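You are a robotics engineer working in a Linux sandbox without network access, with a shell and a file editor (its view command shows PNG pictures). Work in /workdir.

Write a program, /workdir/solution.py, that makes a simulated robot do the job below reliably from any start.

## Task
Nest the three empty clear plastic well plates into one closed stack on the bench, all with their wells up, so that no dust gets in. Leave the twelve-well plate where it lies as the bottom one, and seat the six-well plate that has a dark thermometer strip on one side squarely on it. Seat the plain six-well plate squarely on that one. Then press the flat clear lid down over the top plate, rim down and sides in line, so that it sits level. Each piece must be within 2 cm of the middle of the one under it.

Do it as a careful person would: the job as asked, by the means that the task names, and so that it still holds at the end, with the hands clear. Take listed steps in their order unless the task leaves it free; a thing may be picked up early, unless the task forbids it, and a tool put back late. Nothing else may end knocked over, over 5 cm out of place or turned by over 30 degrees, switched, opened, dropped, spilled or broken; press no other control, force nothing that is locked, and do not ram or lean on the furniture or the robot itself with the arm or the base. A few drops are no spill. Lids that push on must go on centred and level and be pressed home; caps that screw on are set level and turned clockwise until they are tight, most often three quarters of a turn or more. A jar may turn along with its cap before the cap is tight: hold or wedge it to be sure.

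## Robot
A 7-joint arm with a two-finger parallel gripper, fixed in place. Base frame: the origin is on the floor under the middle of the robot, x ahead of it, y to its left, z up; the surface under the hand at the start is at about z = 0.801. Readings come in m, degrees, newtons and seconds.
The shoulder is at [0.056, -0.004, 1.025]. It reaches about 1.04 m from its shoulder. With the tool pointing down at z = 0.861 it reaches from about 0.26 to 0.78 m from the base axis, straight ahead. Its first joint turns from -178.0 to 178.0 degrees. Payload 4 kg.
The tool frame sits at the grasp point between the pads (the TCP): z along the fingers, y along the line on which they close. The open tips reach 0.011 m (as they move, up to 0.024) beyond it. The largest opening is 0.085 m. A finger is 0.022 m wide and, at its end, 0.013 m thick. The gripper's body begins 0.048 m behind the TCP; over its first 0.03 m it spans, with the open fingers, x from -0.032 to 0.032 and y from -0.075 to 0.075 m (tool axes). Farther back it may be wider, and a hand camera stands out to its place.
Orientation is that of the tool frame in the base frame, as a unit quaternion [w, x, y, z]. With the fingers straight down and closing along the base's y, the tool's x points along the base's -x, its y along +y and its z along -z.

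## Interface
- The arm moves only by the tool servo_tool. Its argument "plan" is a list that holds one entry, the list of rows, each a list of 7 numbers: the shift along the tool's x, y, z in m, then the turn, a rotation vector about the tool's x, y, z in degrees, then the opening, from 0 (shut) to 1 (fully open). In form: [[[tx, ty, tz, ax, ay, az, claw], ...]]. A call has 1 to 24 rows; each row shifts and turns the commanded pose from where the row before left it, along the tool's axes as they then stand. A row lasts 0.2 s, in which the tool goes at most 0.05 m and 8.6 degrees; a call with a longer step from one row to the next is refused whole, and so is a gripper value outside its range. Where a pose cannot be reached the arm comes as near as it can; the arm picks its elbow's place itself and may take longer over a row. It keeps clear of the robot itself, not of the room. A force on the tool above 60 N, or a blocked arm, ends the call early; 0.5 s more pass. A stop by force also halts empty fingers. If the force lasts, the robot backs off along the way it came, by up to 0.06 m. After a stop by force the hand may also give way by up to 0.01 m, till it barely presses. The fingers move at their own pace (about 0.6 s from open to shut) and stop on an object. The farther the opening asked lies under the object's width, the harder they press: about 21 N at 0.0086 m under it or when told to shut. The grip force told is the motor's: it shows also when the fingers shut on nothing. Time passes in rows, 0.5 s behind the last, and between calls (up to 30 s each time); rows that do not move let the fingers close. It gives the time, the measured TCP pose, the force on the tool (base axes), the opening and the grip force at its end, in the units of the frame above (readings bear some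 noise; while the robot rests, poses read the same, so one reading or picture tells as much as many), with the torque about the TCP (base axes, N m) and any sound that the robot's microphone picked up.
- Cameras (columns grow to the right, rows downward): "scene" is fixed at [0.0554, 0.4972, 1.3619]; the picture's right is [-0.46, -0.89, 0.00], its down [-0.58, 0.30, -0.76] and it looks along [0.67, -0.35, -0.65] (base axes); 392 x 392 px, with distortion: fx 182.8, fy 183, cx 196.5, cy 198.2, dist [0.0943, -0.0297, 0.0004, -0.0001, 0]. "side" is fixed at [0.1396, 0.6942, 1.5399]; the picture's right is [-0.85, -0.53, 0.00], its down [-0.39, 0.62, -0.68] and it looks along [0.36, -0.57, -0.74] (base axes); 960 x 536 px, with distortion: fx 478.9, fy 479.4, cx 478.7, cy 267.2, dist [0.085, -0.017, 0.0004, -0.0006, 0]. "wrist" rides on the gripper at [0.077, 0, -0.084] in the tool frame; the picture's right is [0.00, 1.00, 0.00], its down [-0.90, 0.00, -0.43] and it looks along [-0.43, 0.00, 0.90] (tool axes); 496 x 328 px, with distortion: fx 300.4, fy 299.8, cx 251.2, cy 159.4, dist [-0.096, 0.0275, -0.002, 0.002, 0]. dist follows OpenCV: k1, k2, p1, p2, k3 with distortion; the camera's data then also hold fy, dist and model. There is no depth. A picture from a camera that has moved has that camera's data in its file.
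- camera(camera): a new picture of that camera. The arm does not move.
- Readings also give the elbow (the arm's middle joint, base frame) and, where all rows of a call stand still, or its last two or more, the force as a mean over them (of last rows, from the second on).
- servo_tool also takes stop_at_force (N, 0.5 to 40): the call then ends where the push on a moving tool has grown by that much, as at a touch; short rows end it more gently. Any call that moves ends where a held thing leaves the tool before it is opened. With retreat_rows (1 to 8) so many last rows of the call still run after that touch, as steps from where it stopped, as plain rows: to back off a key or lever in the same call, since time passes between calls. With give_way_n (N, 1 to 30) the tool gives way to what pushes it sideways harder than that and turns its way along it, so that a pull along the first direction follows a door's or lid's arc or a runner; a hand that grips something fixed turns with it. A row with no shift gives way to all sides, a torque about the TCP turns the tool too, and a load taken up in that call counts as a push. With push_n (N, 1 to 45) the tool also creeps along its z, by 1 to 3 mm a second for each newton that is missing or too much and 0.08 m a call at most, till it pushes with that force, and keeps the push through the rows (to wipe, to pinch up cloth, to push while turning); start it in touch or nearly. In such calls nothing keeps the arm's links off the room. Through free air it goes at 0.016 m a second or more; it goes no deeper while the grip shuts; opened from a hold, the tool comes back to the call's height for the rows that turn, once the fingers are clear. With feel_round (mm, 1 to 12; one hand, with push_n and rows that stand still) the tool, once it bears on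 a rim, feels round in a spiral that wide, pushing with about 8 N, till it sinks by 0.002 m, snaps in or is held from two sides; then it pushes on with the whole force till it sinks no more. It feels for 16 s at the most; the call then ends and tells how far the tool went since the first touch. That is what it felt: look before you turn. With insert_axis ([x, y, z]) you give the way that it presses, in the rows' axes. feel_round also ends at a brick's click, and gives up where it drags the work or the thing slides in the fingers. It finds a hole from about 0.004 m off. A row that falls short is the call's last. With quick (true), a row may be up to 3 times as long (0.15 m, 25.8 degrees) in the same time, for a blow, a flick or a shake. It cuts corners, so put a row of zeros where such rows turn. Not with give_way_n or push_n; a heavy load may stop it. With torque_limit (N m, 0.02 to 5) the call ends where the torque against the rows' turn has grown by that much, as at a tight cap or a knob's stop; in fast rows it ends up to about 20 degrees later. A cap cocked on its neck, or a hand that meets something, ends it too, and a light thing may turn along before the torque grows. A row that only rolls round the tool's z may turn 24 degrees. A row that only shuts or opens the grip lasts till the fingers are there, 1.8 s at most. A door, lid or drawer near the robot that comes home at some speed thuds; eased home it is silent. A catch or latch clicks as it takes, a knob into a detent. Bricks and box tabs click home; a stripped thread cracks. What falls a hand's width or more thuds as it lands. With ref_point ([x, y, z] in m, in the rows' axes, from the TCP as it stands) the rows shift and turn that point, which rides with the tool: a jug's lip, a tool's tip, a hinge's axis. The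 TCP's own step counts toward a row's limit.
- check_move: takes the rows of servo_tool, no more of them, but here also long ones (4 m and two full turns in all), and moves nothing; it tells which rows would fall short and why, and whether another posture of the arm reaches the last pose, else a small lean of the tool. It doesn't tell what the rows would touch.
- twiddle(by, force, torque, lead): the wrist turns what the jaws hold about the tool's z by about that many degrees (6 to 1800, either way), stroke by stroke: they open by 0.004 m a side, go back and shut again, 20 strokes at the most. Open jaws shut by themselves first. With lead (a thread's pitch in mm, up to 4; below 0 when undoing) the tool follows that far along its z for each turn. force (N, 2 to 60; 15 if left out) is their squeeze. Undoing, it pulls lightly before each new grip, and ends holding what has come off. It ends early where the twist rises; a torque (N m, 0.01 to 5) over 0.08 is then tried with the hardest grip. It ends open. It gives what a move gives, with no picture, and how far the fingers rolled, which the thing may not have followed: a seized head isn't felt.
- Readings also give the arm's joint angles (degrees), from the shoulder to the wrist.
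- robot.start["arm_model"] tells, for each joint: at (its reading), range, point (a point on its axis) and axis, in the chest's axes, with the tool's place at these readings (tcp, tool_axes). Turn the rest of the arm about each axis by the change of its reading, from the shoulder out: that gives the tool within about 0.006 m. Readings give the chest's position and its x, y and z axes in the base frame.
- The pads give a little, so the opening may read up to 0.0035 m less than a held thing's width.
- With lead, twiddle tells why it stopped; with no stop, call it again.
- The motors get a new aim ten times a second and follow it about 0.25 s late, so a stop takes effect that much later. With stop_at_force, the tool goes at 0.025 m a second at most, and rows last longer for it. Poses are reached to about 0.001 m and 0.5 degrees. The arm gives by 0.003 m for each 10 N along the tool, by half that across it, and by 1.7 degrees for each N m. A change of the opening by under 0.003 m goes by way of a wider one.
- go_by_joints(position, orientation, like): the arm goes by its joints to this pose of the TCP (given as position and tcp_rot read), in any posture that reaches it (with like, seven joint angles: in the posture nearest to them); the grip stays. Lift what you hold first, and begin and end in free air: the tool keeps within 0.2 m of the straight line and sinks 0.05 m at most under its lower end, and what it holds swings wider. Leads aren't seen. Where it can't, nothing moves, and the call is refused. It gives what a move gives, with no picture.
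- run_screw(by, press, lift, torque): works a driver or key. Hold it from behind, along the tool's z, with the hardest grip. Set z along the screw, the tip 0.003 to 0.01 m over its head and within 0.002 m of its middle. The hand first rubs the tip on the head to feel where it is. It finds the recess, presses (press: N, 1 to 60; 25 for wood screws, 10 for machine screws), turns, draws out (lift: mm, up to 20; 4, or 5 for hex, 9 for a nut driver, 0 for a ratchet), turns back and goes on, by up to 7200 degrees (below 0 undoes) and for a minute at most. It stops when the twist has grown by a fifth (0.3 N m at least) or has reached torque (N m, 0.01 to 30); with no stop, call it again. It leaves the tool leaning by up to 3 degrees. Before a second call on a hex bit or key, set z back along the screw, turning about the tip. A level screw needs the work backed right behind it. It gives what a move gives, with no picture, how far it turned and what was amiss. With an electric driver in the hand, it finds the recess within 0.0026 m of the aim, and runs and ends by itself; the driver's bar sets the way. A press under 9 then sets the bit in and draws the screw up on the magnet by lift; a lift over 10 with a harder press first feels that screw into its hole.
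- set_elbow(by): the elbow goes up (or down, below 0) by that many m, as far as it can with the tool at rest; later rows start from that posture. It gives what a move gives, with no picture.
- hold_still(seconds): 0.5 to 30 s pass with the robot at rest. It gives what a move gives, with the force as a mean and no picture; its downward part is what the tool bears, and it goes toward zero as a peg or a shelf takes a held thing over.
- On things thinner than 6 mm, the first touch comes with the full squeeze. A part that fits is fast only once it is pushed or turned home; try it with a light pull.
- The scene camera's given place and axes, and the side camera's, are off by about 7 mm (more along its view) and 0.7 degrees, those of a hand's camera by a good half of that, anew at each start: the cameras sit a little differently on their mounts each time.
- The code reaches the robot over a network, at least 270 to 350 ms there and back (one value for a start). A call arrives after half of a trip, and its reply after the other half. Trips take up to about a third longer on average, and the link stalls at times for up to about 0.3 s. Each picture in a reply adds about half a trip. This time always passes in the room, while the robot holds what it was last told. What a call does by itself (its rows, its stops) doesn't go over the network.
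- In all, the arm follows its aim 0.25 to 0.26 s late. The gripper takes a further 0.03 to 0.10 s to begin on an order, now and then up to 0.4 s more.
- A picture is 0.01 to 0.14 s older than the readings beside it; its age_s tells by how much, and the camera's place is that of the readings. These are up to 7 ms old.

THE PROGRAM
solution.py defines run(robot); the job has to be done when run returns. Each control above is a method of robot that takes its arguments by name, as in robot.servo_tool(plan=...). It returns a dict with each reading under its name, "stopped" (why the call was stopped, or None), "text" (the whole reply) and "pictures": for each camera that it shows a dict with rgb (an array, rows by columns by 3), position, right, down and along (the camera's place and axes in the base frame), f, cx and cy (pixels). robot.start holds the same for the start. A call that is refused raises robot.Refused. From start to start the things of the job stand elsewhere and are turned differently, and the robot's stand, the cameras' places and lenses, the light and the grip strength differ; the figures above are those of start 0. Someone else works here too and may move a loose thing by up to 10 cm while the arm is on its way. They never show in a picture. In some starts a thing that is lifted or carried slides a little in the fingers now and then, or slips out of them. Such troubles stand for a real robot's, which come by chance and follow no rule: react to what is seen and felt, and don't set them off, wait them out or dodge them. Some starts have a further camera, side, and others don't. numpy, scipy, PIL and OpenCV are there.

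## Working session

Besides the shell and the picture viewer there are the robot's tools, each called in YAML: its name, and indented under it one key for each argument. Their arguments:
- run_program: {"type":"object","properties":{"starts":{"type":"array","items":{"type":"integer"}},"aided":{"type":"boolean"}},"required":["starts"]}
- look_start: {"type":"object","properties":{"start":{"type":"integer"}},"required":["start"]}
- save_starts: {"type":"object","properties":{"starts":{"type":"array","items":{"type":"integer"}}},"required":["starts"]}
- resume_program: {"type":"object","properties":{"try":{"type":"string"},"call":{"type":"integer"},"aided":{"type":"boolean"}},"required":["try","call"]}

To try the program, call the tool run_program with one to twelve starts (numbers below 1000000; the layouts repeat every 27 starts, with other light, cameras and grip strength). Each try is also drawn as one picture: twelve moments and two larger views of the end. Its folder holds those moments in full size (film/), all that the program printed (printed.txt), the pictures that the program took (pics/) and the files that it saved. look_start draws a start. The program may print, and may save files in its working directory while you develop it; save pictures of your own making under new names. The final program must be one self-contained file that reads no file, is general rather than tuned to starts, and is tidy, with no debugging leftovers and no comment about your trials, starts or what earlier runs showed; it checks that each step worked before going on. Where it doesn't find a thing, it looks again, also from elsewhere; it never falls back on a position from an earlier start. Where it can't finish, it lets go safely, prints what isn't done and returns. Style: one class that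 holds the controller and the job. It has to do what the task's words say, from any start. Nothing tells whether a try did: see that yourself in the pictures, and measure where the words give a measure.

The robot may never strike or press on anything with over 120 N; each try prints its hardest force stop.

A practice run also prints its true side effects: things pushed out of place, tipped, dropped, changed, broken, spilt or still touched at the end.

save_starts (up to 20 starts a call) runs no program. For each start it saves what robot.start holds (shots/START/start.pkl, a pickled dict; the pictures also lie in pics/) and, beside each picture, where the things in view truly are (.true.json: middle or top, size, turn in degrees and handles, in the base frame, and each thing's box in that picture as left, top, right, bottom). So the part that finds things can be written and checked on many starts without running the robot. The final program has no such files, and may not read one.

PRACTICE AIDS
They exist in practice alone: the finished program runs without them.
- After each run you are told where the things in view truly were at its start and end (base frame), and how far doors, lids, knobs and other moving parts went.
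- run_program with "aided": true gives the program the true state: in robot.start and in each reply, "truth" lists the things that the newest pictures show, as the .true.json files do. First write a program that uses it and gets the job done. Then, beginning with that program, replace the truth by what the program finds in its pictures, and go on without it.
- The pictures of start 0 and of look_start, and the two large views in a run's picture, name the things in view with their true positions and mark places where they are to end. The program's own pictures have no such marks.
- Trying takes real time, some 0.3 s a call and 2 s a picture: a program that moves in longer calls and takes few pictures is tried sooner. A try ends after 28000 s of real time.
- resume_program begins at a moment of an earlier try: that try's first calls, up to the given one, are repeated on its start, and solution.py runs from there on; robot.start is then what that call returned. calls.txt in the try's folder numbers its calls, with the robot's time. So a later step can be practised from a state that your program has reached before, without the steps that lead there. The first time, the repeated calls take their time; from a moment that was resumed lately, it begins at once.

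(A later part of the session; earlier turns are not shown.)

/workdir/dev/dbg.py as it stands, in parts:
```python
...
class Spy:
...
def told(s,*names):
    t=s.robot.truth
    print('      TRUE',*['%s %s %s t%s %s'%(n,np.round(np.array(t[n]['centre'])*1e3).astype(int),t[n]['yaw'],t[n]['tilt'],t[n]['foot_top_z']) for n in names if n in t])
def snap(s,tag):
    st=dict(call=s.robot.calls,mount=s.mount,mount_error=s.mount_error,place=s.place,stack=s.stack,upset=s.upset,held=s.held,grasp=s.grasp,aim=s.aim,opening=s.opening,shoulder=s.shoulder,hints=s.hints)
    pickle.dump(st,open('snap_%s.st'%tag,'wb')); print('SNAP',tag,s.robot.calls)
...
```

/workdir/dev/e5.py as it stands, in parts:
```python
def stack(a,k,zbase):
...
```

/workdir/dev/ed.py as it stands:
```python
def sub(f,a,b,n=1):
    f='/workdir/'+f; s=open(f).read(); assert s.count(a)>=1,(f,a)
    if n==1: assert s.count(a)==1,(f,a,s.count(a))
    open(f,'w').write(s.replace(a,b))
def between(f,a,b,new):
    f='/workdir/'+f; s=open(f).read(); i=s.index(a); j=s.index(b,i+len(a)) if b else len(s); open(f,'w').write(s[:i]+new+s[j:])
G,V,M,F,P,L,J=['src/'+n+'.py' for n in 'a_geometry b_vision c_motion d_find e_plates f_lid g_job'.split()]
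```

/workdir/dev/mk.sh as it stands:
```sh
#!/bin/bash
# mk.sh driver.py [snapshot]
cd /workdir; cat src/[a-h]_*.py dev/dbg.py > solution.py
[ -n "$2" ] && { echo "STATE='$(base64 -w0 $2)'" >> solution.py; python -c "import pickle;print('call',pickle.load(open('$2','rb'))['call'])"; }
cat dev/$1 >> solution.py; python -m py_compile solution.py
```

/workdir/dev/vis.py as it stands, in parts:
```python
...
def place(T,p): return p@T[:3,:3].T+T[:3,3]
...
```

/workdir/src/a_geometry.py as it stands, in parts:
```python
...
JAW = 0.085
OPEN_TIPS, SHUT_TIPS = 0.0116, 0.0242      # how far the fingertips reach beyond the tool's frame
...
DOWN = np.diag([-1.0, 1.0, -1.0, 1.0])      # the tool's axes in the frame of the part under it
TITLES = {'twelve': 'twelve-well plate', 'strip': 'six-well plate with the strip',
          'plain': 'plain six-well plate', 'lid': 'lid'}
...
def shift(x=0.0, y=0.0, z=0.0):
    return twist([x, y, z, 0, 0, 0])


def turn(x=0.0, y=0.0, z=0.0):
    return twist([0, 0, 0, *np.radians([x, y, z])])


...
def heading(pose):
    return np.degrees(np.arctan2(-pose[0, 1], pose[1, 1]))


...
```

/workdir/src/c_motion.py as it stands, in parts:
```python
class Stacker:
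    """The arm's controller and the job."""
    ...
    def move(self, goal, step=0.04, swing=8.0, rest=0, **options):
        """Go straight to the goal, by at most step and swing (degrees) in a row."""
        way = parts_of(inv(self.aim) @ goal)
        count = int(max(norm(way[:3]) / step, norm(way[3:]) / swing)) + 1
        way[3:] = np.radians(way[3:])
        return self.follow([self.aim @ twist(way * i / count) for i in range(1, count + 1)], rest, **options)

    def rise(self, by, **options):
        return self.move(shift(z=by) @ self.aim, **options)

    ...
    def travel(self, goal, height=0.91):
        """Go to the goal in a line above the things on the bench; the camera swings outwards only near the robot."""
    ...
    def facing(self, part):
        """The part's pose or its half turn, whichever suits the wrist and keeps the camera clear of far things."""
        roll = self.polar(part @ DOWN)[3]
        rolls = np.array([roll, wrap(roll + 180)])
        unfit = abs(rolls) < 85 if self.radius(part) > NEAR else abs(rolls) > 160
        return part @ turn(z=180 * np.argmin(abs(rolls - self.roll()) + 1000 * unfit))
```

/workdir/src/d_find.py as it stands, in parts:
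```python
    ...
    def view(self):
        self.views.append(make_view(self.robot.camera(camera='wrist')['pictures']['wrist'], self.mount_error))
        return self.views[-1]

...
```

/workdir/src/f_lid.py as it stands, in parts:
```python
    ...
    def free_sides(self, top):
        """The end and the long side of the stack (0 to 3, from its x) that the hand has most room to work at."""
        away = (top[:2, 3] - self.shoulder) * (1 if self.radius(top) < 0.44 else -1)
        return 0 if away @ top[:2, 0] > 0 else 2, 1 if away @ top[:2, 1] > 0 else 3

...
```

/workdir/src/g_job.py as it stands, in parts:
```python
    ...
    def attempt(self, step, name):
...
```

run_program:
  starts: [27,29,32]
  aided: true

```text
start 27: the program ran to its end; ended at 370 s after 183 calls; force stops 0; side effects: none; picture: runs/041_start27/film.png
truly, at the start (base frame, m): six-well plate with thermometer strip middle [0.416, 0.5, 0.81], turned 92.0 degrees; twelve-well plate middle [0.484, 0.226, 0.81], turned 149.0 degrees; six-well plate middle [0.656, 0.169, 0.81], turned 51.0 degrees; well plate lid middle [0.645, -0.124, 0.805], turned -145.0 degrees; apply button middle [0.507, 0.381, 0.834], slid to -0.0 (shut 0.0, open 0.004); feed button middle [0.533, 0.355, 0.834], slid to -0.0 (shut 0.0, open 0.004); reset button middle [0.56, 0.328, 0.834], slid to -0.0 (shut 0.0, open 0.004); print head lever middle [0.465, 0.666, 0.994], turned to -0.0 degrees (shut 0.0, open 85.0); printer cover middle [0.608, 0.556, 1.012], turned to -0.0 degrees (shut 0.0, open 165.0); labeller power switch middle [0.586, 0.302, 0.839], turned to 60.0 degrees (shut 0.0, open 60.0); ribbon supply knob middle [0.605, 0.632, 1.054], turned to 0.0 degrees (shut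 0.0, open 360.0); ribbon take-up knob middle [0.538, 0.697, 1.053], turned to 0.0 degrees (shut 0.0, open 360.0)
truly, at the end (base frame, m): six-well plate with thermometer strip middle [0.484, 0.227, 0.828], turned 149.0 degrees; twelve-well plate middle [0.484, 0.227, 0.81], turned 149.0 degrees; six-well plate middle [0.484, 0.227, 0.846], turned 149.0 degrees; well plate lid middle [0.645, -0.124, 0.805], turned -145.0 degrees; labeller power switch middle [0.586, 0.302, 0.839], turned to 60.0 degrees (shut 0.0, open 60.0); reset button middle [0.56, 0.328, 0.834], slid to -0.0 (shut 0.0, open 0.004); feed button middle [0.533, 0.355, 0.834], slid to -0.0 (shut 0.0, open 0.004); apply button middle [0.507, 0.381, 0.834], slid to -0.0 (shut 0.0, open 0.004); printer cover middle [0.608, 0.556, 1.012], turned to -0.0 degrees (shut 0.0, open 165.0); liner rewind knob middle [0.639, 0.599, 0.916], turned to 0.0 degrees (shut 0.0, open 360.0); label reel middle [0.694, 0.565, 1.012], turned -45.0 degrees; ribbon supply knob middle [0.605, 0.632, 1.054], turned to 0.0 degrees (shut 0.0, open 360.0); print head lever middle [0.465, 0.666, 0.994], turned to -0.0 degrees (shut 0.0, open 85.0)
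truly, parts that move: apply button slides from 0 (shut) to 4 (open) mm: -0 at the start, -0 to -0 on the way, -0 at the end; feed button slides from 0 (shut) to 4 (open) mm: -0 at the start, -0 to -0 on the way, -0 at the end; reset button slides from 0 (shut) to 4 (open) mm: -0 at the start, -0 to -0 on the way, -0 at the end; print head lever turns from 0 (shut) to 85 (open) degrees: -0 at the start, -0 to -0 on the way, -0 at the end; printer cover turns from 0 (shut) to 165 (open) degrees: -0 at the start, -0 to -0 on the way, -0 at the end; labeller power switch turns from 0 (shut) to 60 (open) degrees: 60 at the start, 60 to 60 on the way, 60 at the end; ribbon supply knob turns from 0 (shut) to 360 (open) degrees: 0 at the start, 0 to 0 on the way, 0 at the end; ribbon take-up knob turns from 0 (shut) to 360 (open) degrees: 0 at the start, 0 to 0 on the way, 0 at the end
 [0.8, 0.82] lid [ 645 -124  805] -145.0 t0 [0.8, 0.81]
   inspect strip 0.54 [362.9 421.2 800.   91.8] t0
   pinch 29.29
   grasp 0.66 [ -0.12  -0.43 -29.02  -0.2   -0.44  -0.26]
   inspect twelve 0.40 [484.8 225.4 800.  148.4] t0
STAGED DROP
Trying again: dropped.
   at 152.2 [449.5 280.5 907.6 136.7] 0.0002
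      TRUE strip [443 287 828] 143.0 t16 [0.8, 0.855] plain [656 169 810] 51.0 t0 [0.8, 0.82] lid [ 645 -124  805] -145.0 t0 [0.8, 0.81]
   inspect strip 0.53 [445.5 284.6 817.8 142.2] t16
   pinch 31.25
   grasp 0.71 [  0.68  -0.35 -30.69  -0.13  -0.45  -0.34]
   inspect twelve 0.41 [484.8 225.4 800.  148.4] t0
   grasp 0.58 [ -2.92  -0.64 -38.12  -1.21   9.44  -0.18]
  191 press    [-3.7 -5.2  1.  -0.1 -0.  -0.1] F [1.1 1.  3.8] M [-0.05 -0.01 -0.  ] w 12.1 
   misfit 0.41 0.59 [ 0.11  0.03 -0.02  0.24 -0.06  0.02]
== stacked strip 200.3
   inspect plain 0.69 [656.5 168.1 800.   51.1] t0
   pinch 30.60
   grasp 0.72 [  0.34  -0.35 -30.4    0.09  -0.07  -0.29]
   inspect strip 0.39 [484.7 226.4 818.  148.2] t0
STAGED DROP
Trying again: dropped.
   at 234.0 [ 557.9  197.5  909.5 -167. ] 0.0
      TRUE strip [484 227 828] 149.0 t0 [0.818, 0.838] plain [564 194 838] -163.0 t22 [0.8, 0.876] lid [ 645 -124  805] -145.0 t0 [0.8, 0.81]
   inspect plain 0.40 [597.1 206.8 818.3  12.1] t22
   inspect plain 0.55 [560.9 196.4 828.3  12.1] t22
   inspect plain 0.47 [561.4 196.  828.7  12.1] t22
   pinch 32.82
   grasp 0.56 [  0.44  -0.31 -32.94   0.38  -0.15  -0.29]
   inspect strip 0.38 [484.4 226.2 818.  148.3] t0
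STAGED DROP
Trying again: dropped.
   at 300.1 [553.7 211.5 913.1  98.9] 0.0
      TRUE strip [484 227 828] 149.0 t0 [0.818, 0.838] plain [598 188 825] 84.0 t21 [0.8, 0.85] lid [ 645 -124  805] -145.0 t0 [0.8, 0.81]
   inspect plain 0.34 [591.  143.4 822.5  81.1] t22
   inspect plain 0.38 [586.9 109.9 814.7  83.9] t21
   inspect plain 0.52 [595.6 188.3 815.3  83.9] t21
   inspect plain 0.59 [594.9 188.2 815.3  84. ] t21
   pinch 30.61
   grasp 0.68 [  0.34  -0.34 -30.24  -0.24   0.21  -0.29]
   inspect strip 0.38 [484.5 226.4 818.  148.3] t0
   grasp 0.57 [  0.32  -0.26 -30.18   0.08   0.33  -0.25]
  359 press    [ 3.8  5.5  0.7  0.3 -0.1  0. ] F [0.8 0.9 3.3] M [-0.01 -0.06 -0.  ] w 12.3 
   misfit 0.30 0.53 [-0.23  0.05  0.42  0.23 -0.12  0.07]
== stacked plain 368.6
      TRUE twelve [484 227 810] 149.0 t0 [0.8, 0.82] strip [484 227 828] 149.0 t0 [0.818, 0.838] plain [484 227 846] 149.0 t0 [0.836, 0.857] lid [ 645 -124  805] -145.0 t0 [0.8, 0.81]

start 29: the program ran to its end; ended at 357 s after 191 calls; force stops 0; side effects: none; picture: runs/041_start29/film.png
truly, at the start (base frame, m): six-well plate with thermometer strip middle [0.483, 0.509, 0.81], turned -61.0 degrees; twelve-well plate middle [0.494, 0.078, 0.81], turned -171.0 degrees; six-well plate middle [0.666, 0.139, 0.81], turned 46.0 degrees; well plate lid middle [0.687, -0.174, 0.805], turned -109.0 degrees; reset button middle [0.595, 0.293, 0.834], slid to -0.0 (shut 0.0, open 0.004); feed button middle [0.569, 0.319, 0.834], slid to -0.0 (shut 0.0, open 0.004); labeller power switch middle [0.621, 0.267, 0.839], turned to 60.0 degrees (shut 0.0, open 60.0); apply button middle [0.542, 0.346, 0.834], slid to -0.0 (shut 0.0, open 0.004); printer cover middle [0.644,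 0.521, 1.012], turned to -0.0 degrees (shut 0.0, open 165.0)
truly, at the end (base frame, m): six-well plate with thermometer strip middle [0.494, 0.082, 0.828], turned 9.0 degrees; twelve-well plate middle [0.494, 0.083, 0.81], turned -171.0 degrees; six-well plate middle [0.494, 0.082, 0.846], turned -171.0 degrees; well plate lid middle [0.687, -0.174, 0.805], turned -109.0 degrees; labeller power switch middle [0.621, 0.267, 0.839], turned to 60.0 degrees (shut 0.0, open 60.0); reset button middle [0.595, 0.293, 0.834], slid to -0.0 (shut 0.0, open 0.004); feed button middle [0.569, 0.319, 0.834], slid to -0.0 (shut 0.0, open 0.004); apply button middle [0.542, 0.346, 0.834], slid to -0.0 (shut 0.0, open 0.004)
truly, parts that move: reset button slides from 0 (shut) to 4 (open) mm: -0 at the start, -0 to -0 on the way, -0 at the end; feed button slides from 0 (shut) to 4 (open) mm: -0 at the start, -0 to -0 on the way, -0 at the end; labeller power switch turns from 0 (shut) to 60 (open) degrees: 60 at the start, 60 to 60 on the way, 60 at the end; apply button slides from 0 (shut) to 4 (open) mm: -0 at the start, -0 to -0 on the way, -0 at the end; printer cover turns from 0 (shut) to 165 (open) degrees: -0 at the start, -0 to -0 on the way, -0 at the end; print head lever turns from 0 (shut) to 85 (open) degrees: -0 at the start, -0 to -0 on the way, -0 at the end; read button slides from 0 (shut) to 4 (open) mm: -0 at the start, -0 to -0 on the way, -0 at the end; print head slides from 0 (shut) to 10 (open) mm: -0 at the start, -0 to -0 on the way, -0 at the end
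ch 31.40
   grasp 0.75 [  0.47   0.84 -31.3   -0.03   0.2    0.19]
   inspect twelve 0.49 [493.7  78.6 800.    9.4] t0
   grasp 0.73 [  0.6    0.82 -31.33   0.01   0.03   0.24]
  150 press    [-5.2 -4.   0.5 -0.2 -0.2 -0.3] F [ 0.9 -0.1  4.1] M [ 0.05 -0.18 -0.02] w 12.4 
   misfit 0.48 0.63 [ 0.02  0.04  0.13 -0.14 -0.12 -0.02]
== stacked strip 158.8
   inspect plain 0.81 [666.3 139.3 800.   45.6] t0
   pinch 31.70
   grasp 0.77 [ -0.41   0.72 -31.5   -0.16   0.12   0.11]
Trying again: the move was stopped: stopped in row 8: the held thing left the tool; the commanded pose is now the measured one.
   at 180.7 [561.3 113.8 909.   45.6] 0.0001
      TRUE strip [494  80 828] 9.0 t0 [0.818, 0.838] plain [632 128 810] 42.0 t0 [0.8, 0.82] lid [ 687 -174  805] -109.0 t0 [0.8, 0.81]
   inspect plain 0.62 [632.2 128.2 800.   42.5] t0
   inspect plain 0.84 [631.9 127.9 800.   42.4] t0
   pinch 31.70
   grasp 0.77 [ -0.02   0.72 -31.38  -0.18  -0.19   0.13]
   inspect strip 0.50 [494.   80.4 818.    9.4] t0
STAGED DROP
Trying again: dropped.
   at 218.1 [ 563.3  104.6  912.1 -145.4] 0.0
      TRUE strip [494  80 828] 9.0 t0 [0.818, 0.838] plain [586 119 834] -153.0 t20 [0.8, 0.869] lid [ 687 -174  805] -109.0 t0 [0.8, 0.81]
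   inspect plain 0.33 [617.3 138.8 813.4  22.7] t19
   inspect plain 0.26 [580.8 120.6 822.5  23. ] t23
   inspect plain 0.62 [ 583.   119.   825.1 -154.5] t21
   pinch 31.23
   grasp 0.62 [  0.15   0.78 -31.45   0.1   -0.05   0.13]
   inspect strip 0.49 [494.1  80.3 818.    9.4] t0
STAGED DROP
Trying again: dropped.
   at 288.7 [ 548.1  142.5  911.2 -179.2] 0.0
      TRUE strip [494  80 828] 9.0 t0 [0.818, 0.838] plain [529 165 829] -174.0 t27 [0.8, 0.857] lid [ 687 -174  805] -109.0 t0 [0.8, 0.81]
   inspect plain 0.64 [ 530.1  160.3  819.7 -173.7] t27
   inspect plain 0.63 [ 530.4  160.3  819.8 -173.7] t27
   pinch 32.47
   grasp 0.63 [  1.91   0.79 -32.47   0.06  -0.12  -0.3 ]
   inspect strip 0.49 [494.1  80.2 818.    9.4] t0
   grasp 0.72 [  1.87   0.68 -32.42   0.02  -0.07  -0.29]
   inspect strip 0.49 [494.1  80.2 818.    9.4] t0
   grasp 0.67 [  0.15   0.73 -39.37  -0.24   0.41   0.24]
  347 press    [-4.6 -5.3  0.6 -0.2  0.1  0.2] F [0.2 0.9 3.9] M [-0.03 -0.18  0.01] w 12.1 
   misfit 0.38 0.68 [-0.2  -0.01  0.6  -0.1  -0.03 -0.04]
== stacked plain 356.4
      TRUE twelve [494  83 810] -171.0 t0 [0.8, 0.82] strip [494  82 828] 9.0 t0 [0.818, 0.838] plain [494  82 846] -171.0 t0 [0.836, 0.857] lid [ 687 -174  805] -109.0 t0 [0.8, 0.81]

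start 32: the program ran to its end; ended at 277 s after 157 calls; force stops 0; side effects: none; picture: runs/041_start32/film.png
truly, at the start (base frame, m): six-well plate with thermometer strip middle [0.373, 0.419, 0.81], turned 61.0 degrees; twelve-well plate middle [0.429, -0.003, 0.81], turned 115.0 degrees; six-well plate middle [0.632, 0.084, 0.81], turned 73.0 degrees; well plate lid middle [0.652, -0.157, 0.805], turned 111.0 degrees; apply button middle [0.507, 0.311, 0.834], slid to -0.0 (shut 0.0, open 0.004); feed button middle [0.533, 0.284, 0.834], slid to -0.0 (shut 0.0, open 0.004); reset button middle [0.56, 0.258, 0.834], slid to -0.0 (shut 0.0, open 0.004); print head lever middle [0.465, 0.595, 0.994], turned to -0.0 degrees (shut 0.0, open 85.0); printer cover middle [0.608, 0.485, 1.012], turned to -0.0 degrees (shut 0.0, open 165.0); labeller power switch middle [0.586, 0.231, 0.839], turned to 60.0 degrees (shut 0.0, open 60.0); ribbon supply knob middle [0.605, 0.562, 1.054], turned to 0.0 degrees (shut 0.0, open 360.0); ribbon take-up knob middle [0.538, 0.626, 1.053], turned to 0.0 degrees (shut 0.0, open 360.0); liner rewind knob middle [0.639, 0.528, 0.916], turned to 0.0 degrees (shut 0.0, open 360.0); print head middle [0.525, 0.643, 0.961], slid to -0.0 (shut 0.0, open 0.01); label reel middle [0.694, 0.494, 1.012], turned -45.0 degrees
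truly, at the end (base frame, m): six-well plate with thermometer strip middle [0.431, -0.004, 0.828], turned -66.0 degrees; twelve-well plate middle [0.431, -0.004, 0.81], turned 114.0 degrees; six-well plate middle [0.431, -0.004, 0.846], turned 114.0 degrees; well plate lid middle [0.652, -0.157, 0.805], turned 111.0 degrees; labeller power switch middle [0.586, 0.231, 0.839], turned to 60.0 degrees (shut 0.0, open 60.0); reset button middle [0.56, 0.258, 0.834], slid to -0.0 (shut 0.0, open 0.004); feed button middle [0.533, 0.284, 0.834], slid to -0.0 (shut 0.0, open 0.004); apply button middle [0.507, 0.311, 0.834], slid to -0.0 (shut 0.0, open 0.004)
truly, parts that move: apply button slides from 0 (shut) to 4 (open) mm: -0 at the start, -0 to -0 on the way, -0 at the end; feed button slides from 0 (shut) to 4 (open) mm: -0 at the start, -0 to -0 on the way, -0 at the end; reset button slides from 0 (shut) to 4 (open) mm: -0 at the start, -0 to -0 on the way, -0 at the end; print head lever turns from 0 (shut) to 85 (open) degrees: -0 at the start, -0 to -0 on the way, -0 at the end; printer cover turns from 0 (shut) to 165 (open) degrees: -0 at the start, -0 to -0 on the way, -0 at the end; labeller power switch turns from 0 (shut) to 60 (open) degrees: 60 at the start, 60 to 60 on the way, 60 at the end; ribbon supply knob turns from 0 (shut) to 360 (open) degrees: 0 at the start, 0 to 0 on the way, 0 at the end; ribbon take-up knob turns from 0 (shut) to 360 (open) degrees: 0 at the start, 0 to 0 on the way, 0 at the end
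4.7] t0
STAGED DROP
Trying again: dropped.
   at 66.5 [420.9  68.7 911.2 117.6] 0.0
      TRUE strip [415  75 826] -64.0 t13 [0.8, 0.851] plain [632  84 810] 73.0 t0 [0.8, 0.82] lid [ 652 -157  805] 111.0 t0 [0.8, 0.81]
   inspect strip 0.64 [416.1  73.3 815.6 -64.8] t13
   pinch 31.20
   grasp 0.79 [ -0.21   0.62 -30.86  -0.07   0.19  -0.06]
   inspect twelve 0.53 [429.6  -2.8 800.  114.7] t0
STAGED DROP
Trying again: dropped.
   at 97.7 [481.6  60.5 911.  158. ] 0.0001
      TRUE strip [479  64 823] -30.0 t12 [0.8, 0.846] plain [632  84 810] 73.0 t0 [0.8, 0.82] lid [ 652 -157  805] 111.0 t0 [0.8, 0.81]
   inspect strip 0.65 [478.3  63.4 813.1 150.9] t12
   pinch 30.60
   grasp 0.70 [  0.59   0.66 -30.76  -0.22  -0.15   0.08]
   inspect twelve 0.55 [429.3  -2.9 800.  114.8] t0
   grasp 0.71 [  0.59   0.58 -30.85  -0.29  -0.18   0.04]
  136 press    [-4.2 -4.2  0.5 -0.2  0.1  0.1] F [-0.2  0.2  4. ] M [ 0.01 -0.18 -0.05] w 12.1 
   misfit 0.52 0.66 [-0.08  0.04  0.32 -0.14  0.13 -0.01]
== stacked strip 144.7
   inspect plain 0.75 [632.3  84.  800.   72.8] t0
   pinch 30.40
   grasp 0.78 [  0.73   0.65 -30.32   0.23   0.12   0.02]
   inspect strip 0.44 [432.2  -3.2 818.  114.8] t0
STAGED DROP
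Trying again: dropped.
   at 198.6 [501.8  26.1 909.2 151.3] 0.0
      TRUE strip [432  -4 828] -65.0 t0 [0.818, 0.838] plain [524  52 810] 129.0 t0 [0.8, 0.82] lid [ 652 -157  805] 111.0 t0 [0.8, 0.81]
   inspect plain 0.67 [524.4  52.2 800.  128.8] t0
   inspect plain 0.68 [524.7  52.1 800.  128.8] t0
   pinch 30.80
   grasp 0.74 [  0.5    0.64 -30.55  -0.14   0.19   0.09]
   inspect strip 0.48 [432.3  -3.1 818.  114.8] t0
STAGED DROP
Trying again: dropped.
   at 224.9 [482.3  56.7 910.  141.9] 0.0
      TRUE strip [432  -4 828] -65.0 t0 [0.818, 0.838] plain [492  69 829] 131.0 t27 [0.8, 0.857] lid [ 652 -157  805] 111.0 t0 [0.8, 0.81]
   inspect plain 0.63 [488.8  66.  819.6 130.8] t27
   inspect plain 0.62 [488.6  65.9 819.4 130.8] t27
   pinch 31.33
   grasp 0.69 [  0.31   0.69 -30.59  -0.08   0.52   0.03]
   inspect strip 0.48 [432.2  -3.  818.  114.8] t0
   grasp 0.71 [  0.43   0.65 -30.64   0.02   0.34   0.05]
  267 press    [ 5.   4.1  0.7  0.1 -0.  -0.2] F [ 0.9 -0.5  4.5] M [0.02 0.   0.03] w 12.0 
   misfit 0.41 0.58 [-0.03  0.13  0.21 -0.13  0.03 -0.06]
== stacked plain 275.5
      TRUE twelve [431  -4 810] 114.0 t0 [0.8, 0.82] strip [431  -4 828] -66.0 t0 [0.818, 0.838] plain [431  -4 846] 114.0 t0 [0.836, 0.857] lid [ 652 -157  805] 111.0 t0 [0.8, 0.81]
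```

```bash
cd /workdir; cat > dev/g9.py <<'E'
def run(robot):
    s=Stacker(Spy(robot)); s.attempt(s.calibrate,'twelve')
    rng=np.random.default_rng(int(s.place['twelve'][0,3]*1e3))
    for name in ('strip','plain'):
        s.attempt(s.add_plate,name); s.stack.append(name); s.upset=None
    print('== plates',s.now['time']); s.snap('plates')
    orig=s.lay_lid; left=[2]
    def lay():
        orig()
        if left[0]:
            left[0]-=1; top=s.place['plain']; a=np.degrees(np.arctan2(*(np.array([.62,-.1])-top[:2,3])[::-1]))+rng.uniform(-60,60)
            f=shift(*top[:3,3])@turn(z=a); s.opening=0.0
            up=inv(f)@s.facing(top)@DOWN
            s.travel(f@shift(-.1,0,.08)@up); s.move(f@shift(-.1,0,SHUT_TIPS+.0245)@up,step=.01)
            s.move(f@shift(rng.uniform(-.01,.035),0,SHUT_TIPS+.0245)@up,step=.01); s.rise(.04); s.opening=JAW
            print('STAGED PUSH'); raise RuntimeError('pushed')
    s.lay_lid=lay
    try: s.attempt(s.add_lid,'lid'); print('== lid',s.now['time'])
    except LookupError as e: print('GAVE UP',e)
    s.view(); s.told(*TITLES)
E
dev/mk.sh g9.py
```

```text
(no output)
```

run_program:
  starts: [28,30,33]
  aided: true

```text
start 28: the program ran to its end; ended at 325 s after 177 calls; force stops 0; side effects: plate was pushed out of place; picture: runs/042_start28/film.png
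truly, at the start (base frame, m): six-well plate with thermometer strip middle [0.431, 0.394, 0.81], turned 161.0 degrees; twelve-well plate middle [0.204, 0.239, 0.81], turned 7.0 degrees; six-well plate middle [0.609, 0.132, 0.81], turned 122.0 degrees; well plate lid middle [0.479, -0.009, 0.805], turned -88.0 degrees; apply button middle [0.507, 0.311, 0.834], slid to -0.0 (shut 0.0, open 0.004); feed button middle [0.533, 0.284, 0.834], slid to -0.0 (shut 0.0, open 0.004); reset button middle [0.56, 0.258, 0.834], slid to -0.0 (shut 0.0, open 0.004); labeller power switch middle [0.586, 0.231, 0.839], turned to 60.0 degrees (shut 0.0, open 60.0); printer cover middle [0.608, 0.485, 1.012], turned to -0.0 degrees (shut 0.0, open 165.0); print head lever middle [0.465, 0.595, 0.994], turned to -0.0 degrees (shut 0.0, open 85.0); ribbon supply knob middle [0.605, 0.562, 1.054], turned to 0.0 degrees (shut 0.0, open 360.0); label reel middle [0.694, 0.494, 1.012], turned -45.0 degrees; liner rewind knob middle [0.639, 0.528, 0.916], turned to 0.0 degrees (shut 0.0, open 360.0); ribbon take-up knob middle [0.538, 0.626, 1.053], turned to 0.0 degrees (shut 0.0, open 360.0)
truly, at the end (base frame, m): six-well plate with thermometer strip middle [0.244, 0.18, 0.828], turned -168.0 degrees; twelve-well plate middle [0.245, 0.18, 0.81], turned 12.0 degrees; six-well plate middle [0.244, 0.18, 0.846], turned -168.0 degrees; well plate lid middle [0.244, 0.179, 0.854], turned 12.0 degrees; apply button middle [0.507, 0.311, 0.834], slid to -0.0 (shut 0.0, open 0.004); feed button middle [0.533, 0.284, 0.834], slid to -0.0 (shut 0.0, open 0.004); reset button middle [0.56, 0.258, 0.834], slid to -0.0 (shut 0.0, open 0.004); labeller power switch middle [0.586, 0.231,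 0.839], turned to 60.0 degrees (shut 0.0, open 60.0)
truly, parts that move: apply button slides from 0 (shut) to 4 (open) mm: -0 at the start, -0 to -0 on the way, -0 at the end; feed button slides from 0 (shut) to 4 (open) mm: -0 at the start, -0 to -0 on the way, -0 at the end; reset button slides from 0 (shut) to 4 (open) mm: -0 at the start, -0 to -0 on the way, -0 at the end; labeller power switch turns from 0 (shut) to 60 (open) degrees: 60 at the start, 60 to 60 on the way, 60 at the end; printer cover turns from 0 (shut) to 165 (open) degrees: -0 at the start, -0 to -0 on the way, -0 at the end; print head lever turns from 0 (shut) to 85 (open) degrees: -0 at the start, -0 to -0 on the way, -0 at the end; ribbon supply knob turns from 0 (shut) to 360 (open) degrees: 0 at the start, 0 to 0 on the way, 0 at the end; liner rewind knob turns from 0 (shut) to 360 (open) degrees: 0 at the start, 0 to 0 on the way, 0 at the end
  grasp 0.82 [ -0.17   0.18 -32.07   0.23  -0.02  -0.06]
   inspect twelve 0.63 [203.  239.4 800.    7. ] t0
   grasp 0.76 [ -0.88   0.14 -35.71   0.07   0.36  -0.1 ]
   69 press    [-3.4 -3.9 -0.1  0.1  0.1  0.2] F [-0.4 -0.5  4.2] M [ 0.    0.1  -0.07] w 12.2 
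   misfit 0.65 0.83 [ 0.07  0.05 -0.14  0.13  0.07  0.02]
   inspect plain 0.78 [608.8 131.9 800.  121.9] t0
   pinch 31.50
   grasp 0.81 [ -0.02   0.13 -31.7    0.1    0.21  -0.09]
   inspect strip 0.60 [203.1 239.4 818.    7.1] t0
   grasp 0.76 [ -0.08   0.12 -31.79  -0.06   0.15  -0.1 ]
  144 press    [ 3.7  4.4  0.8  0.2 -0.1 -0.3] F [-0.3 -0.5  4.5] M [ 0.02 -0.08 -0.02] w 12.4 
   misfit 0.57 0.82 [-1.42  0.04  0.92  0.08 -0.81 -0.03]
Trying again: the plain six-well plate is not seated.
   at 152.3 [203.1 240.3 920.3   7.5] 0.0854
      TRUE strip [206 239 828] -173.0 t0 [0.818, 0.838] plain [204 239 847] -173.0 t1 [0.836, 0.859] lid [479  -9 805] -88.0 t0 [0.8, 0.81]
   inspect plain 0.82 [203.6 239.4 837.1   6.7] t1
   pinch 30.52
   grasp 0.74 [ -0.     0.16 -30.53   0.12   0.12  -0.09]
   inspect strip 0.60 [205.3 239.6 818.    6.8] t0
   grasp 0.78 [  0.     0.14 -30.55   0.06   0.12  -0.08]
  181 press    [-4.4 -4.6 -0.   0.1  0.1 -0.2] F [ 0.3 -1.   4.6] M [0.05 0.18 0.03] w 12.6 
   misfit 0.56 0.82 [-0.07 -0.02  0.02  0.04  0.09  0.03]
== plates 190.3
SNAP plates 114
   inspect lid 0.84 [478.4  -8.9 800.   92.3] t0
   tips 1.9 2.1 F 11.0 w 85.8
   inspect plain 0.77 [204.8 239.7 836.    6.5] t0
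   grasp 0.79 [ -0.12   0.35 -15.72   0.67   0.58  -0.42]
  242 on       [ 0.2 -0.  -0.2 -0.2 -0.2  0.2] F [ 0.  -0.1  1.5] M [-0.06  0.08 -0.02] w 85.8 
  248 rolled   [ 0.2 -0.8  1.6 -0.4  0.2 -0.3] F [-1.1 -2.4  6.6] M [-0.29  0.04  0.01] w 85.4 
STAGED PUSH
Trying again: pushed.
   at 262.8 [209.2 231.8 924.6   6.4] 0.0
      TRUE strip [246 181 828] -168.0 t0 [0.818, 0.838] plain [246 181 846] -168.0 t0 [0.836, 0.857] lid [253 194 861] 13.0 t7 [0.847, 0.874]
   inspect plain 0.55 [245.3 181.  836.   11.7] t0
   inspect plain 0.76 [245.5 181.2 836.   11.8] t0
   proud 9.6 
   inspect plain 0.79 [245.5 181.3 836.   11.7] t0
   inspect plain 0.68 [243.6 179.6 836.   11.7] t0
   proud 2.1 
   proud 1.8 
      TRUE lid [244 179 854] 12.0 t0 [0.849, 0.859] plain [244 180 846] -168.0 t0 [0.836, 0.857]
== lid 323.4
      TRUE twelve [245 180 810] 12.0 t0 [0.8, 0.82] strip [244 180 828] -168.0 t0 [0.818, 0.838] plain [244 180 846] -168.0 t0 [0.836, 0.857] lid [244 179 854] 12.0 t0 [0.849, 0.859]

start 30: the program ran to its end; ended at 353 s after 171 calls; force stops 0; side effects: plate was pushed out of place; picture: runs/042_start30/film.png
truly, at the start (base frame, m): six-well plate with thermometer strip middle [0.531, 0.454, 0.81], turned 27.0 degrees; twelve-well plate middle [0.551, 0.136, 0.81], turned 165.0 degrees; six-well plate middle [0.721, 0.098, 0.81], turned -126.0 degrees; well plate lid middle [0.746, -0.147, 0.805], turned 149.0 degrees
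truly, at the end (base frame, m): six-well plate with thermometer strip middle [0.626, 0.111, 0.828], turned -14.0 degrees; twelve-well plate middle [0.626, 0.111, 0.81], turned 166.0 degrees; six-well plate middle [0.626, 0.111, 0.846], turned -14.0 degrees; well plate lid middle [0.626, 0.112, 0.854], turned 166.0 degrees; labeller power switch middle [0.657, 0.231, 0.839], turned to 60.0 degrees (shut 0.0, open 60.0); reset button middle [0.631, 0.258, 0.834], slid to -0.0 (shut 0.0, open 0.004); feed button middle [0.604, 0.284, 0.834], slid to -0.0 (shut 0.0, open 0.004); apply button middle [0.578, 0.311, 0.834], slid to -0.0 (shut 0.0, open 0.004); lab beaker middle [1.011, 0.114, 0.847], turned -45.0 degrees; printer cover middle [0.679, 0.485, 1.012], turned to -0.0 degrees (shut 0.0, open 165.0); read button middle [0.943, -0.12, 0.814], slid to -0.0 (shut 0.0, open 0.004); spare label reel middle [0.986, 0.294, 0.847], turned -45.0 degrees; liner rewind knob middle [0.71, 0.528, 0.916], turned to 0.0 degrees (shut 0.0, open 360.0); label reel middle [0.765, 0.494, 1.012], turned -45.0 degrees; shaker power switch middle [1.065, 0.03, 0.861], turned to -0.0 degrees (shut 0.0, open 60.0)
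truly, parts that move: apply button slides from 0 (shut) to 4 (open) mm: -0 at the start, -0 to -0 on the way, -0 at the end; feed button slides from 0 (shut) to 4 (open) mm: -0 at the start, -0 to -0 on the way, -0 at the end; print head lever turns from 0 (shut) to 85 (open) degrees: -0 at the start, -0 to -0 on the way, -0 at the end; reset button slides from 0 (shut) to 4 (open) mm: -0 at the start, -0 to -0 on the way, -0 at the end; labeller power switch turns from 0 (shut) to 60 (open) degrees: 60 at the start, 60 to 60 on the way, 60 at the end; printer cover turns from 0 (shut) to 165 (open) degrees: -0 at the start, -0 to -0 on the way, -0 at the end; liner rewind knob turns from 0 (shut) to 360 (open) degrees: 0 at the start, 0 to 0 on the way, 0 at the end; ribbon supply knob turns from 0 (shut) to 360 (open) degrees: 0 at the start, 0 to 0 on the way, 0 at the end
   inspect twelve 0.76 [550.4 136.9 800.  165.6] t0
   cal [ 2.05 -1.51 -1.55] [-0.01 -0.32  0.13] [0.72 0.64 0.75 0.81]
   inspect strip 0.83 [721.5  97.  800.   53.9] t0
   strip [0.15 0.15] [0.3 0.3]
   strip [0.04 0.01] [1.1 4.3]
   strip [0.04 0.01] [1.1 4.3]
   strip [0.04 0.01] [1.1 4.3]
   inspect strip 0.88 [531.7 453.4 800.   27.1] t0
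   strip [0.15 0.15] [0.3 0.3]
   strip [0.28 0.04] [0.7  1.37]
   strip [0.38 0.03] [4.7  2.17]
   strip [0.38 0.03] [4.7  2.17]
   pinch 30.70
   grasp 0.82 [ -0.62  -0.29 -30.71  -0.37  -0.01   0.  ]
   inspect twelve 0.56 [551.8 135.4 800.  165.3] t0
   grasp 0.74 [ -0.59  -0.33 -30.73  -0.34   0.08   0.03]
  102 press    [-3.8 -4.7  0.1 -0.2 -0.   0.2] F [-0.7 -0.6  4.3] M [0.02 0.14 0.01] w 12.3 
   misfit 0.45 0.70 [-0.04 -0.02  0.23 -0.16  0.07 -0.04]
   inspect plain 0.83 [721.5  97.  800.   53.9] t0
   pinch 30.90
   grasp 0.81 [  0.45  -0.3  -30.84  -0.45   0.13   0.02]
   inspect strip 0.54 [552.9 133.7 818.  165.6] t0
   grasp 0.69 [ -0.06  -0.27 -33.99  -0.36   0.33   0.03]
  157 press    [ 3.9  3.7  0.6 -0.3 -0.   0.2] F [1.3 0.8 3.9] M [-0.11 -0.01  0.02] w 12.1 
   misfit 0.43 0.68 [-0.04  0.08  0.21 -0.14  0.03  0.02]
== plates 166.0
SNAP plates 85
   inspect lid 0.72 [ 746.4 -148.1  800.   149.1] t0
   tips 2.7 2.7 F 16.2 w 85.8
   inspect plain 0.57 [552.4 131.9 836.  165.8] t0
   grasp 0.61 [ -0.3   -1.34 -12.8   -0.05   0.48  -0.29]
  261 on       [ 0.8  0.   2.9  0.1 -0.2 -0.3] F [-0.2  0.3  2. ] M [-0.03 -0.07 -0.02] w 85.8 
  267 rolled   [-0.2 -1.   0.   0.2  0.   0.3] F [-0.8 -0.9  0.3] M [-0.01  0.02  0.01] w 85.2 
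STAGED PUSH
Trying again: pushed.
   at 281.6 [551.8 131.2 925.6 -13.9] 0.0001
      TRUE strip [624 111 828] -14.0 t0 [0.818, 0.838] plain [624 111 846] -14.0 t0 [0.836, 0.857] lid [621  97 857] 166.0 t6 [0.847, 0.866]
   inspect plain 0.52 [624.4 110.6 836.  166.2] t0
   inspect plain 0.56 [624.1 110.5 836.  166.2] t0
   proud 6.7 
   inspect plain 0.53 [624.7 110.7 836.  166.2] t0
   inspect plain 0.53 [626.  110.6 836.  166.2] t0
   proud 2.1 
   proud 1.8 
      TRUE lid [626 112 854] 166.0 t0 [0.849, 0.859] plain [626 111 846] -14.0 t0 [0.836, 0.857]
== lid 352.2
      TRUE twelve [626 111 810] 166.0 t0 [0.8, 0.82] strip [626 111 828] -14.0 t0 [0.818, 0.838] plain [626 111 846] -14.0 t0 [0.836, 0.857] lid [626 112 854] 166.0 t0 [0.849, 0.859]

start 33: the program ran to its end; ended at 316 s after 157 calls; force stops 0; side effects: plate was pushed out of place; picture: runs/042_start33/film.png
truly, at the start (base frame, m): six-well plate with thermometer strip middle [0.563, 0.458, 0.81], turned -119.0 degrees; twelve-well plate middle [0.57, 0.123, 0.81], turned 133.0 degrees; six-well plate middle [0.722, 0.164, 0.81], turned -115.0 degrees; well plate lid middle [0.745, -0.083, 0.805], turned -37.0 degrees; apply button middle [0.613, 0.346, 0.834], slid to -0.0 (shut 0.0, open 0.004); feed button middle [0.639, 0.32, 0.834], slid to -0.0 (shut 0.0, open 0.004); reset button middle [0.666, 0.293, 0.834], slid to -0.0 (shut 0.0, open 0.004); labeller power switch middle [0.692, 0.267, 0.839], turned to 60.0 degrees (shut 0.0, open 60.0); print head lever middle [0.571, 0.631, 0.994], turned to -0.0 degrees (shut 0.0, open 85.0); printer cover middle [0.714, 0.521, 1.012], turned to -0.0 degrees (shut 0.0, open 165.0)
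truly, at the end (base frame, m): six-well plate with thermometer strip middle [0.63, 0.076, 0.828], turned -47.0 degrees; twelve-well plate middle [0.63, 0.076, 0.81], turned 133.0 degrees; six-well plate middle [0.63, 0.076, 0.846], turned -47.0 degrees; well plate lid middle [0.631, 0.076, 0.854], turned -47.0 degrees; labeller power switch middle [0.692, 0.267, 0.839], turned to 60.0 degrees (shut 0.0, open 60.0); reset button middle [0.666, 0.293, 0.834], slid to -0.0 (shut 0.0, open 0.004); feed button middle [0.639, 0.32, 0.834], slid to -0.0 (shut 0.0, open 0.004); apply button middle [0.613, 0.346, 0.834], slid to -0.0 (shut 0.0, open 0.004); lab beaker middle [1.046, 0.149, 0.847], turned -45.0 degrees
truly, parts that move: apply button slides from 0 (shut) to 4 (open) mm: -0 at the start, -0 to -0 on the way, -0 at the end; feed button slides from 0 (shut) to 4 (open) mm: -0 at the start, -0 to -0 on the way, -0 at the end; reset button slides from 0 (shut) to 4 (open) mm: -0 at the start, -0 to -0 on the way, -0 at the end; labeller power switch turns from 0 (shut) to 60 (open) degrees: 60 at the start, 60 to 60 on the way, 60 at the end; print head lever turns from 0 (shut) to 85 (open) degrees: -0 at the start, -0 to -0 on the way, -0 at the end; printer cover turns from 0 (shut) to 165 (open) degrees: -0 at the start, -0 to -0 on the way, -0 at the end; liner rewind knob turns from 0 (shut) to 360 (open) degrees: 0 at the start, 0 to 0 on the way, 0 at the end; print head slides from 0 (shut) to 10 (open) mm: -0 at the start, -0 to -0 on the way, -0 at the end
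   inspect twelve 0.77 [571.9 124.5 800.  133.1] t0
   cal [-1.67  0.57 -1.47] [ 0.2  -0.34 -0.35] [0.69 0.66 0.7  0.67]
   inspect strip 0.87 [563.  457.5 800.   60.8] t0
   strip [0.15 0.15] [0.3 0.3]
   strip [0.04 0.38] [1.1 4.3]
   strip [0.04 0.38] [1.1 4.3]
   strip [0.04 0.38] [1.1 4.3]
   pinch 31.80
   grasp 0.85 [ -0.27  -0.05 -31.66   0.3    0.2   -0.17]
   inspect twelve 0.51 [569.3 123.  800.  133.3] t0
   grasp 0.72 [ -0.31   0.01 -31.74   0.26   0.37  -0.1 ]
   86 press    [-4.9 -4.4  1.5  0.  -0.5  0.4] F [0.1 0.4 4.1] M [-0.04 -0.21  0.04] w 12.4 
   inspect twelve 0.58 [572.9 122.6 800.  133.1] t0
   grasp 0.72 [ -0.32  -0.   -31.74   0.24   0.32  -0.12]
   99 press    [ 4.9  4.2  0.3  0.1  0.3 -0.2] F [0.6 0.7 3.9] M [-0.06  0.02  0.03] w 12.4 
   misfit 0.50 0.68 [-0.26  0.1   0.51  0.2   0.31  0.07]
   inspect plain 0.84 [721.1 163.4 800.   64.6] t0
   pinch 31.50
   grasp 0.82 [ -0.1   -0.08 -31.24  -0.04   0.18  -0.09]
   inspect strip 0.49 [571.2 121.9 818.  133. ] t0
   grasp 0.68 [ -0.05  -0.01 -31.22   0.03   0.13  -0.05]
  138 press    [-4.8 -3.7  0.9 -0.1  0.1  0.3] F [0.8 0.6 4.1] M [ 0.13  0.15 -0.04] w 12.4 
   misfit 0.41 0.65 [-0.18  0.09  0.62  0.22  0.26 -0.  ]
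== plates 147.2
SNAP plates 78
   inspect lid 0.79 [744.7 -83.1 800.  142.8] t0
   tips 1.9 1.7 F 16.8 w 86.1
   inspect plain 0.58 [571.5 122.1 836.  133.3] t0
   grasp 0.70 [  1.1   -0.11 -14.19   0.09   0.34  -0.19]
  234 on       [0.  0.3 0.2 0.2 0.1 0.1] F [ 0.4 -0.1  1.7] M [0.08 0.07 0.01] w 86.1 
  240 rolled   [ 0.5  0.8 -0.5 -0.3  0.2  0.1] F [ 0.6 -0.1  0.1] M [-0.01 -0.01  0.01] w 84.9 
STAGED PUSH
Trying again: pushed.
   at 254.2 [570.3 123.6 924.8 -46.7] 0.0001
      TRUE strip [628  75 828] -47.0 t0 [0.818, 0.838] plain [628  75 846] -47.0 t0 [0.836, 0.857] lid [619  65 857] -47.0 t6 [0.847, 0.866]
   inspect plain 0.51 [628.1  75.  836.  133.1] t0
   inspect plain 0.58 [628.2  74.9 836.  133.1] t0
   proud 6.8 
   inspect plain 0.58 [628.   75.  836.  133.1] t0
   inspect plain 0.49 [629.6  75.4 836.  133. ] t0
   proud 2.2 
   proud 1.9 
      TRUE lid [631  76 854] -47.0 t0 [0.849, 0.859] plain [630  76 846] -47.0 t0 [0.836, 0.857]
== lid 314.5
      TRUE twelve [630  76 810] 133.0 t0 [0.8, 0.82] strip [630  76 828] -47.0 t0 [0.818, 0.838] plain [630  76 846] -47.0 t0 [0.836, 0.857] lid [631  76 854] -47.0 t0 [0.849, 0.859]
```

```bash
cd /workdir; python - <<'E'
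exec(open('dev/ed.py').read())
sub('dev/g9.py',"a=np.degrees(np.arctan2(*(np.array([.62,-.1])-top[:2,3])[::-1]))+rng.uniform(-60,60)","a=heading(top)+90*s.free_sides(top)[1]")
sub('dev/g9.py',"""s.travel(f@shift(-.1,0,.08)@up); s.move(f@shift(-.1,0,SHUT_TIPS+.0245)@up,step=.01)
            s.move(f@shift(rng.uniform(-.01,.035),0,SHUT_TIPS+.0245)@up,step=.01)""","""y=rng.uniform(-.025,.025); s.travel(f@shift(-.06,y,.08)@up); s.move(f@shift(-.06,y,SHUT_TIPS+.0245)@up,step=.01)
            s.move(f@shift(rng.uniform(0,.02),y,SHUT_TIPS+.0245)@up,step=.005)""")
E
dev/mk.sh g9.py
```

```text
(no output)
```

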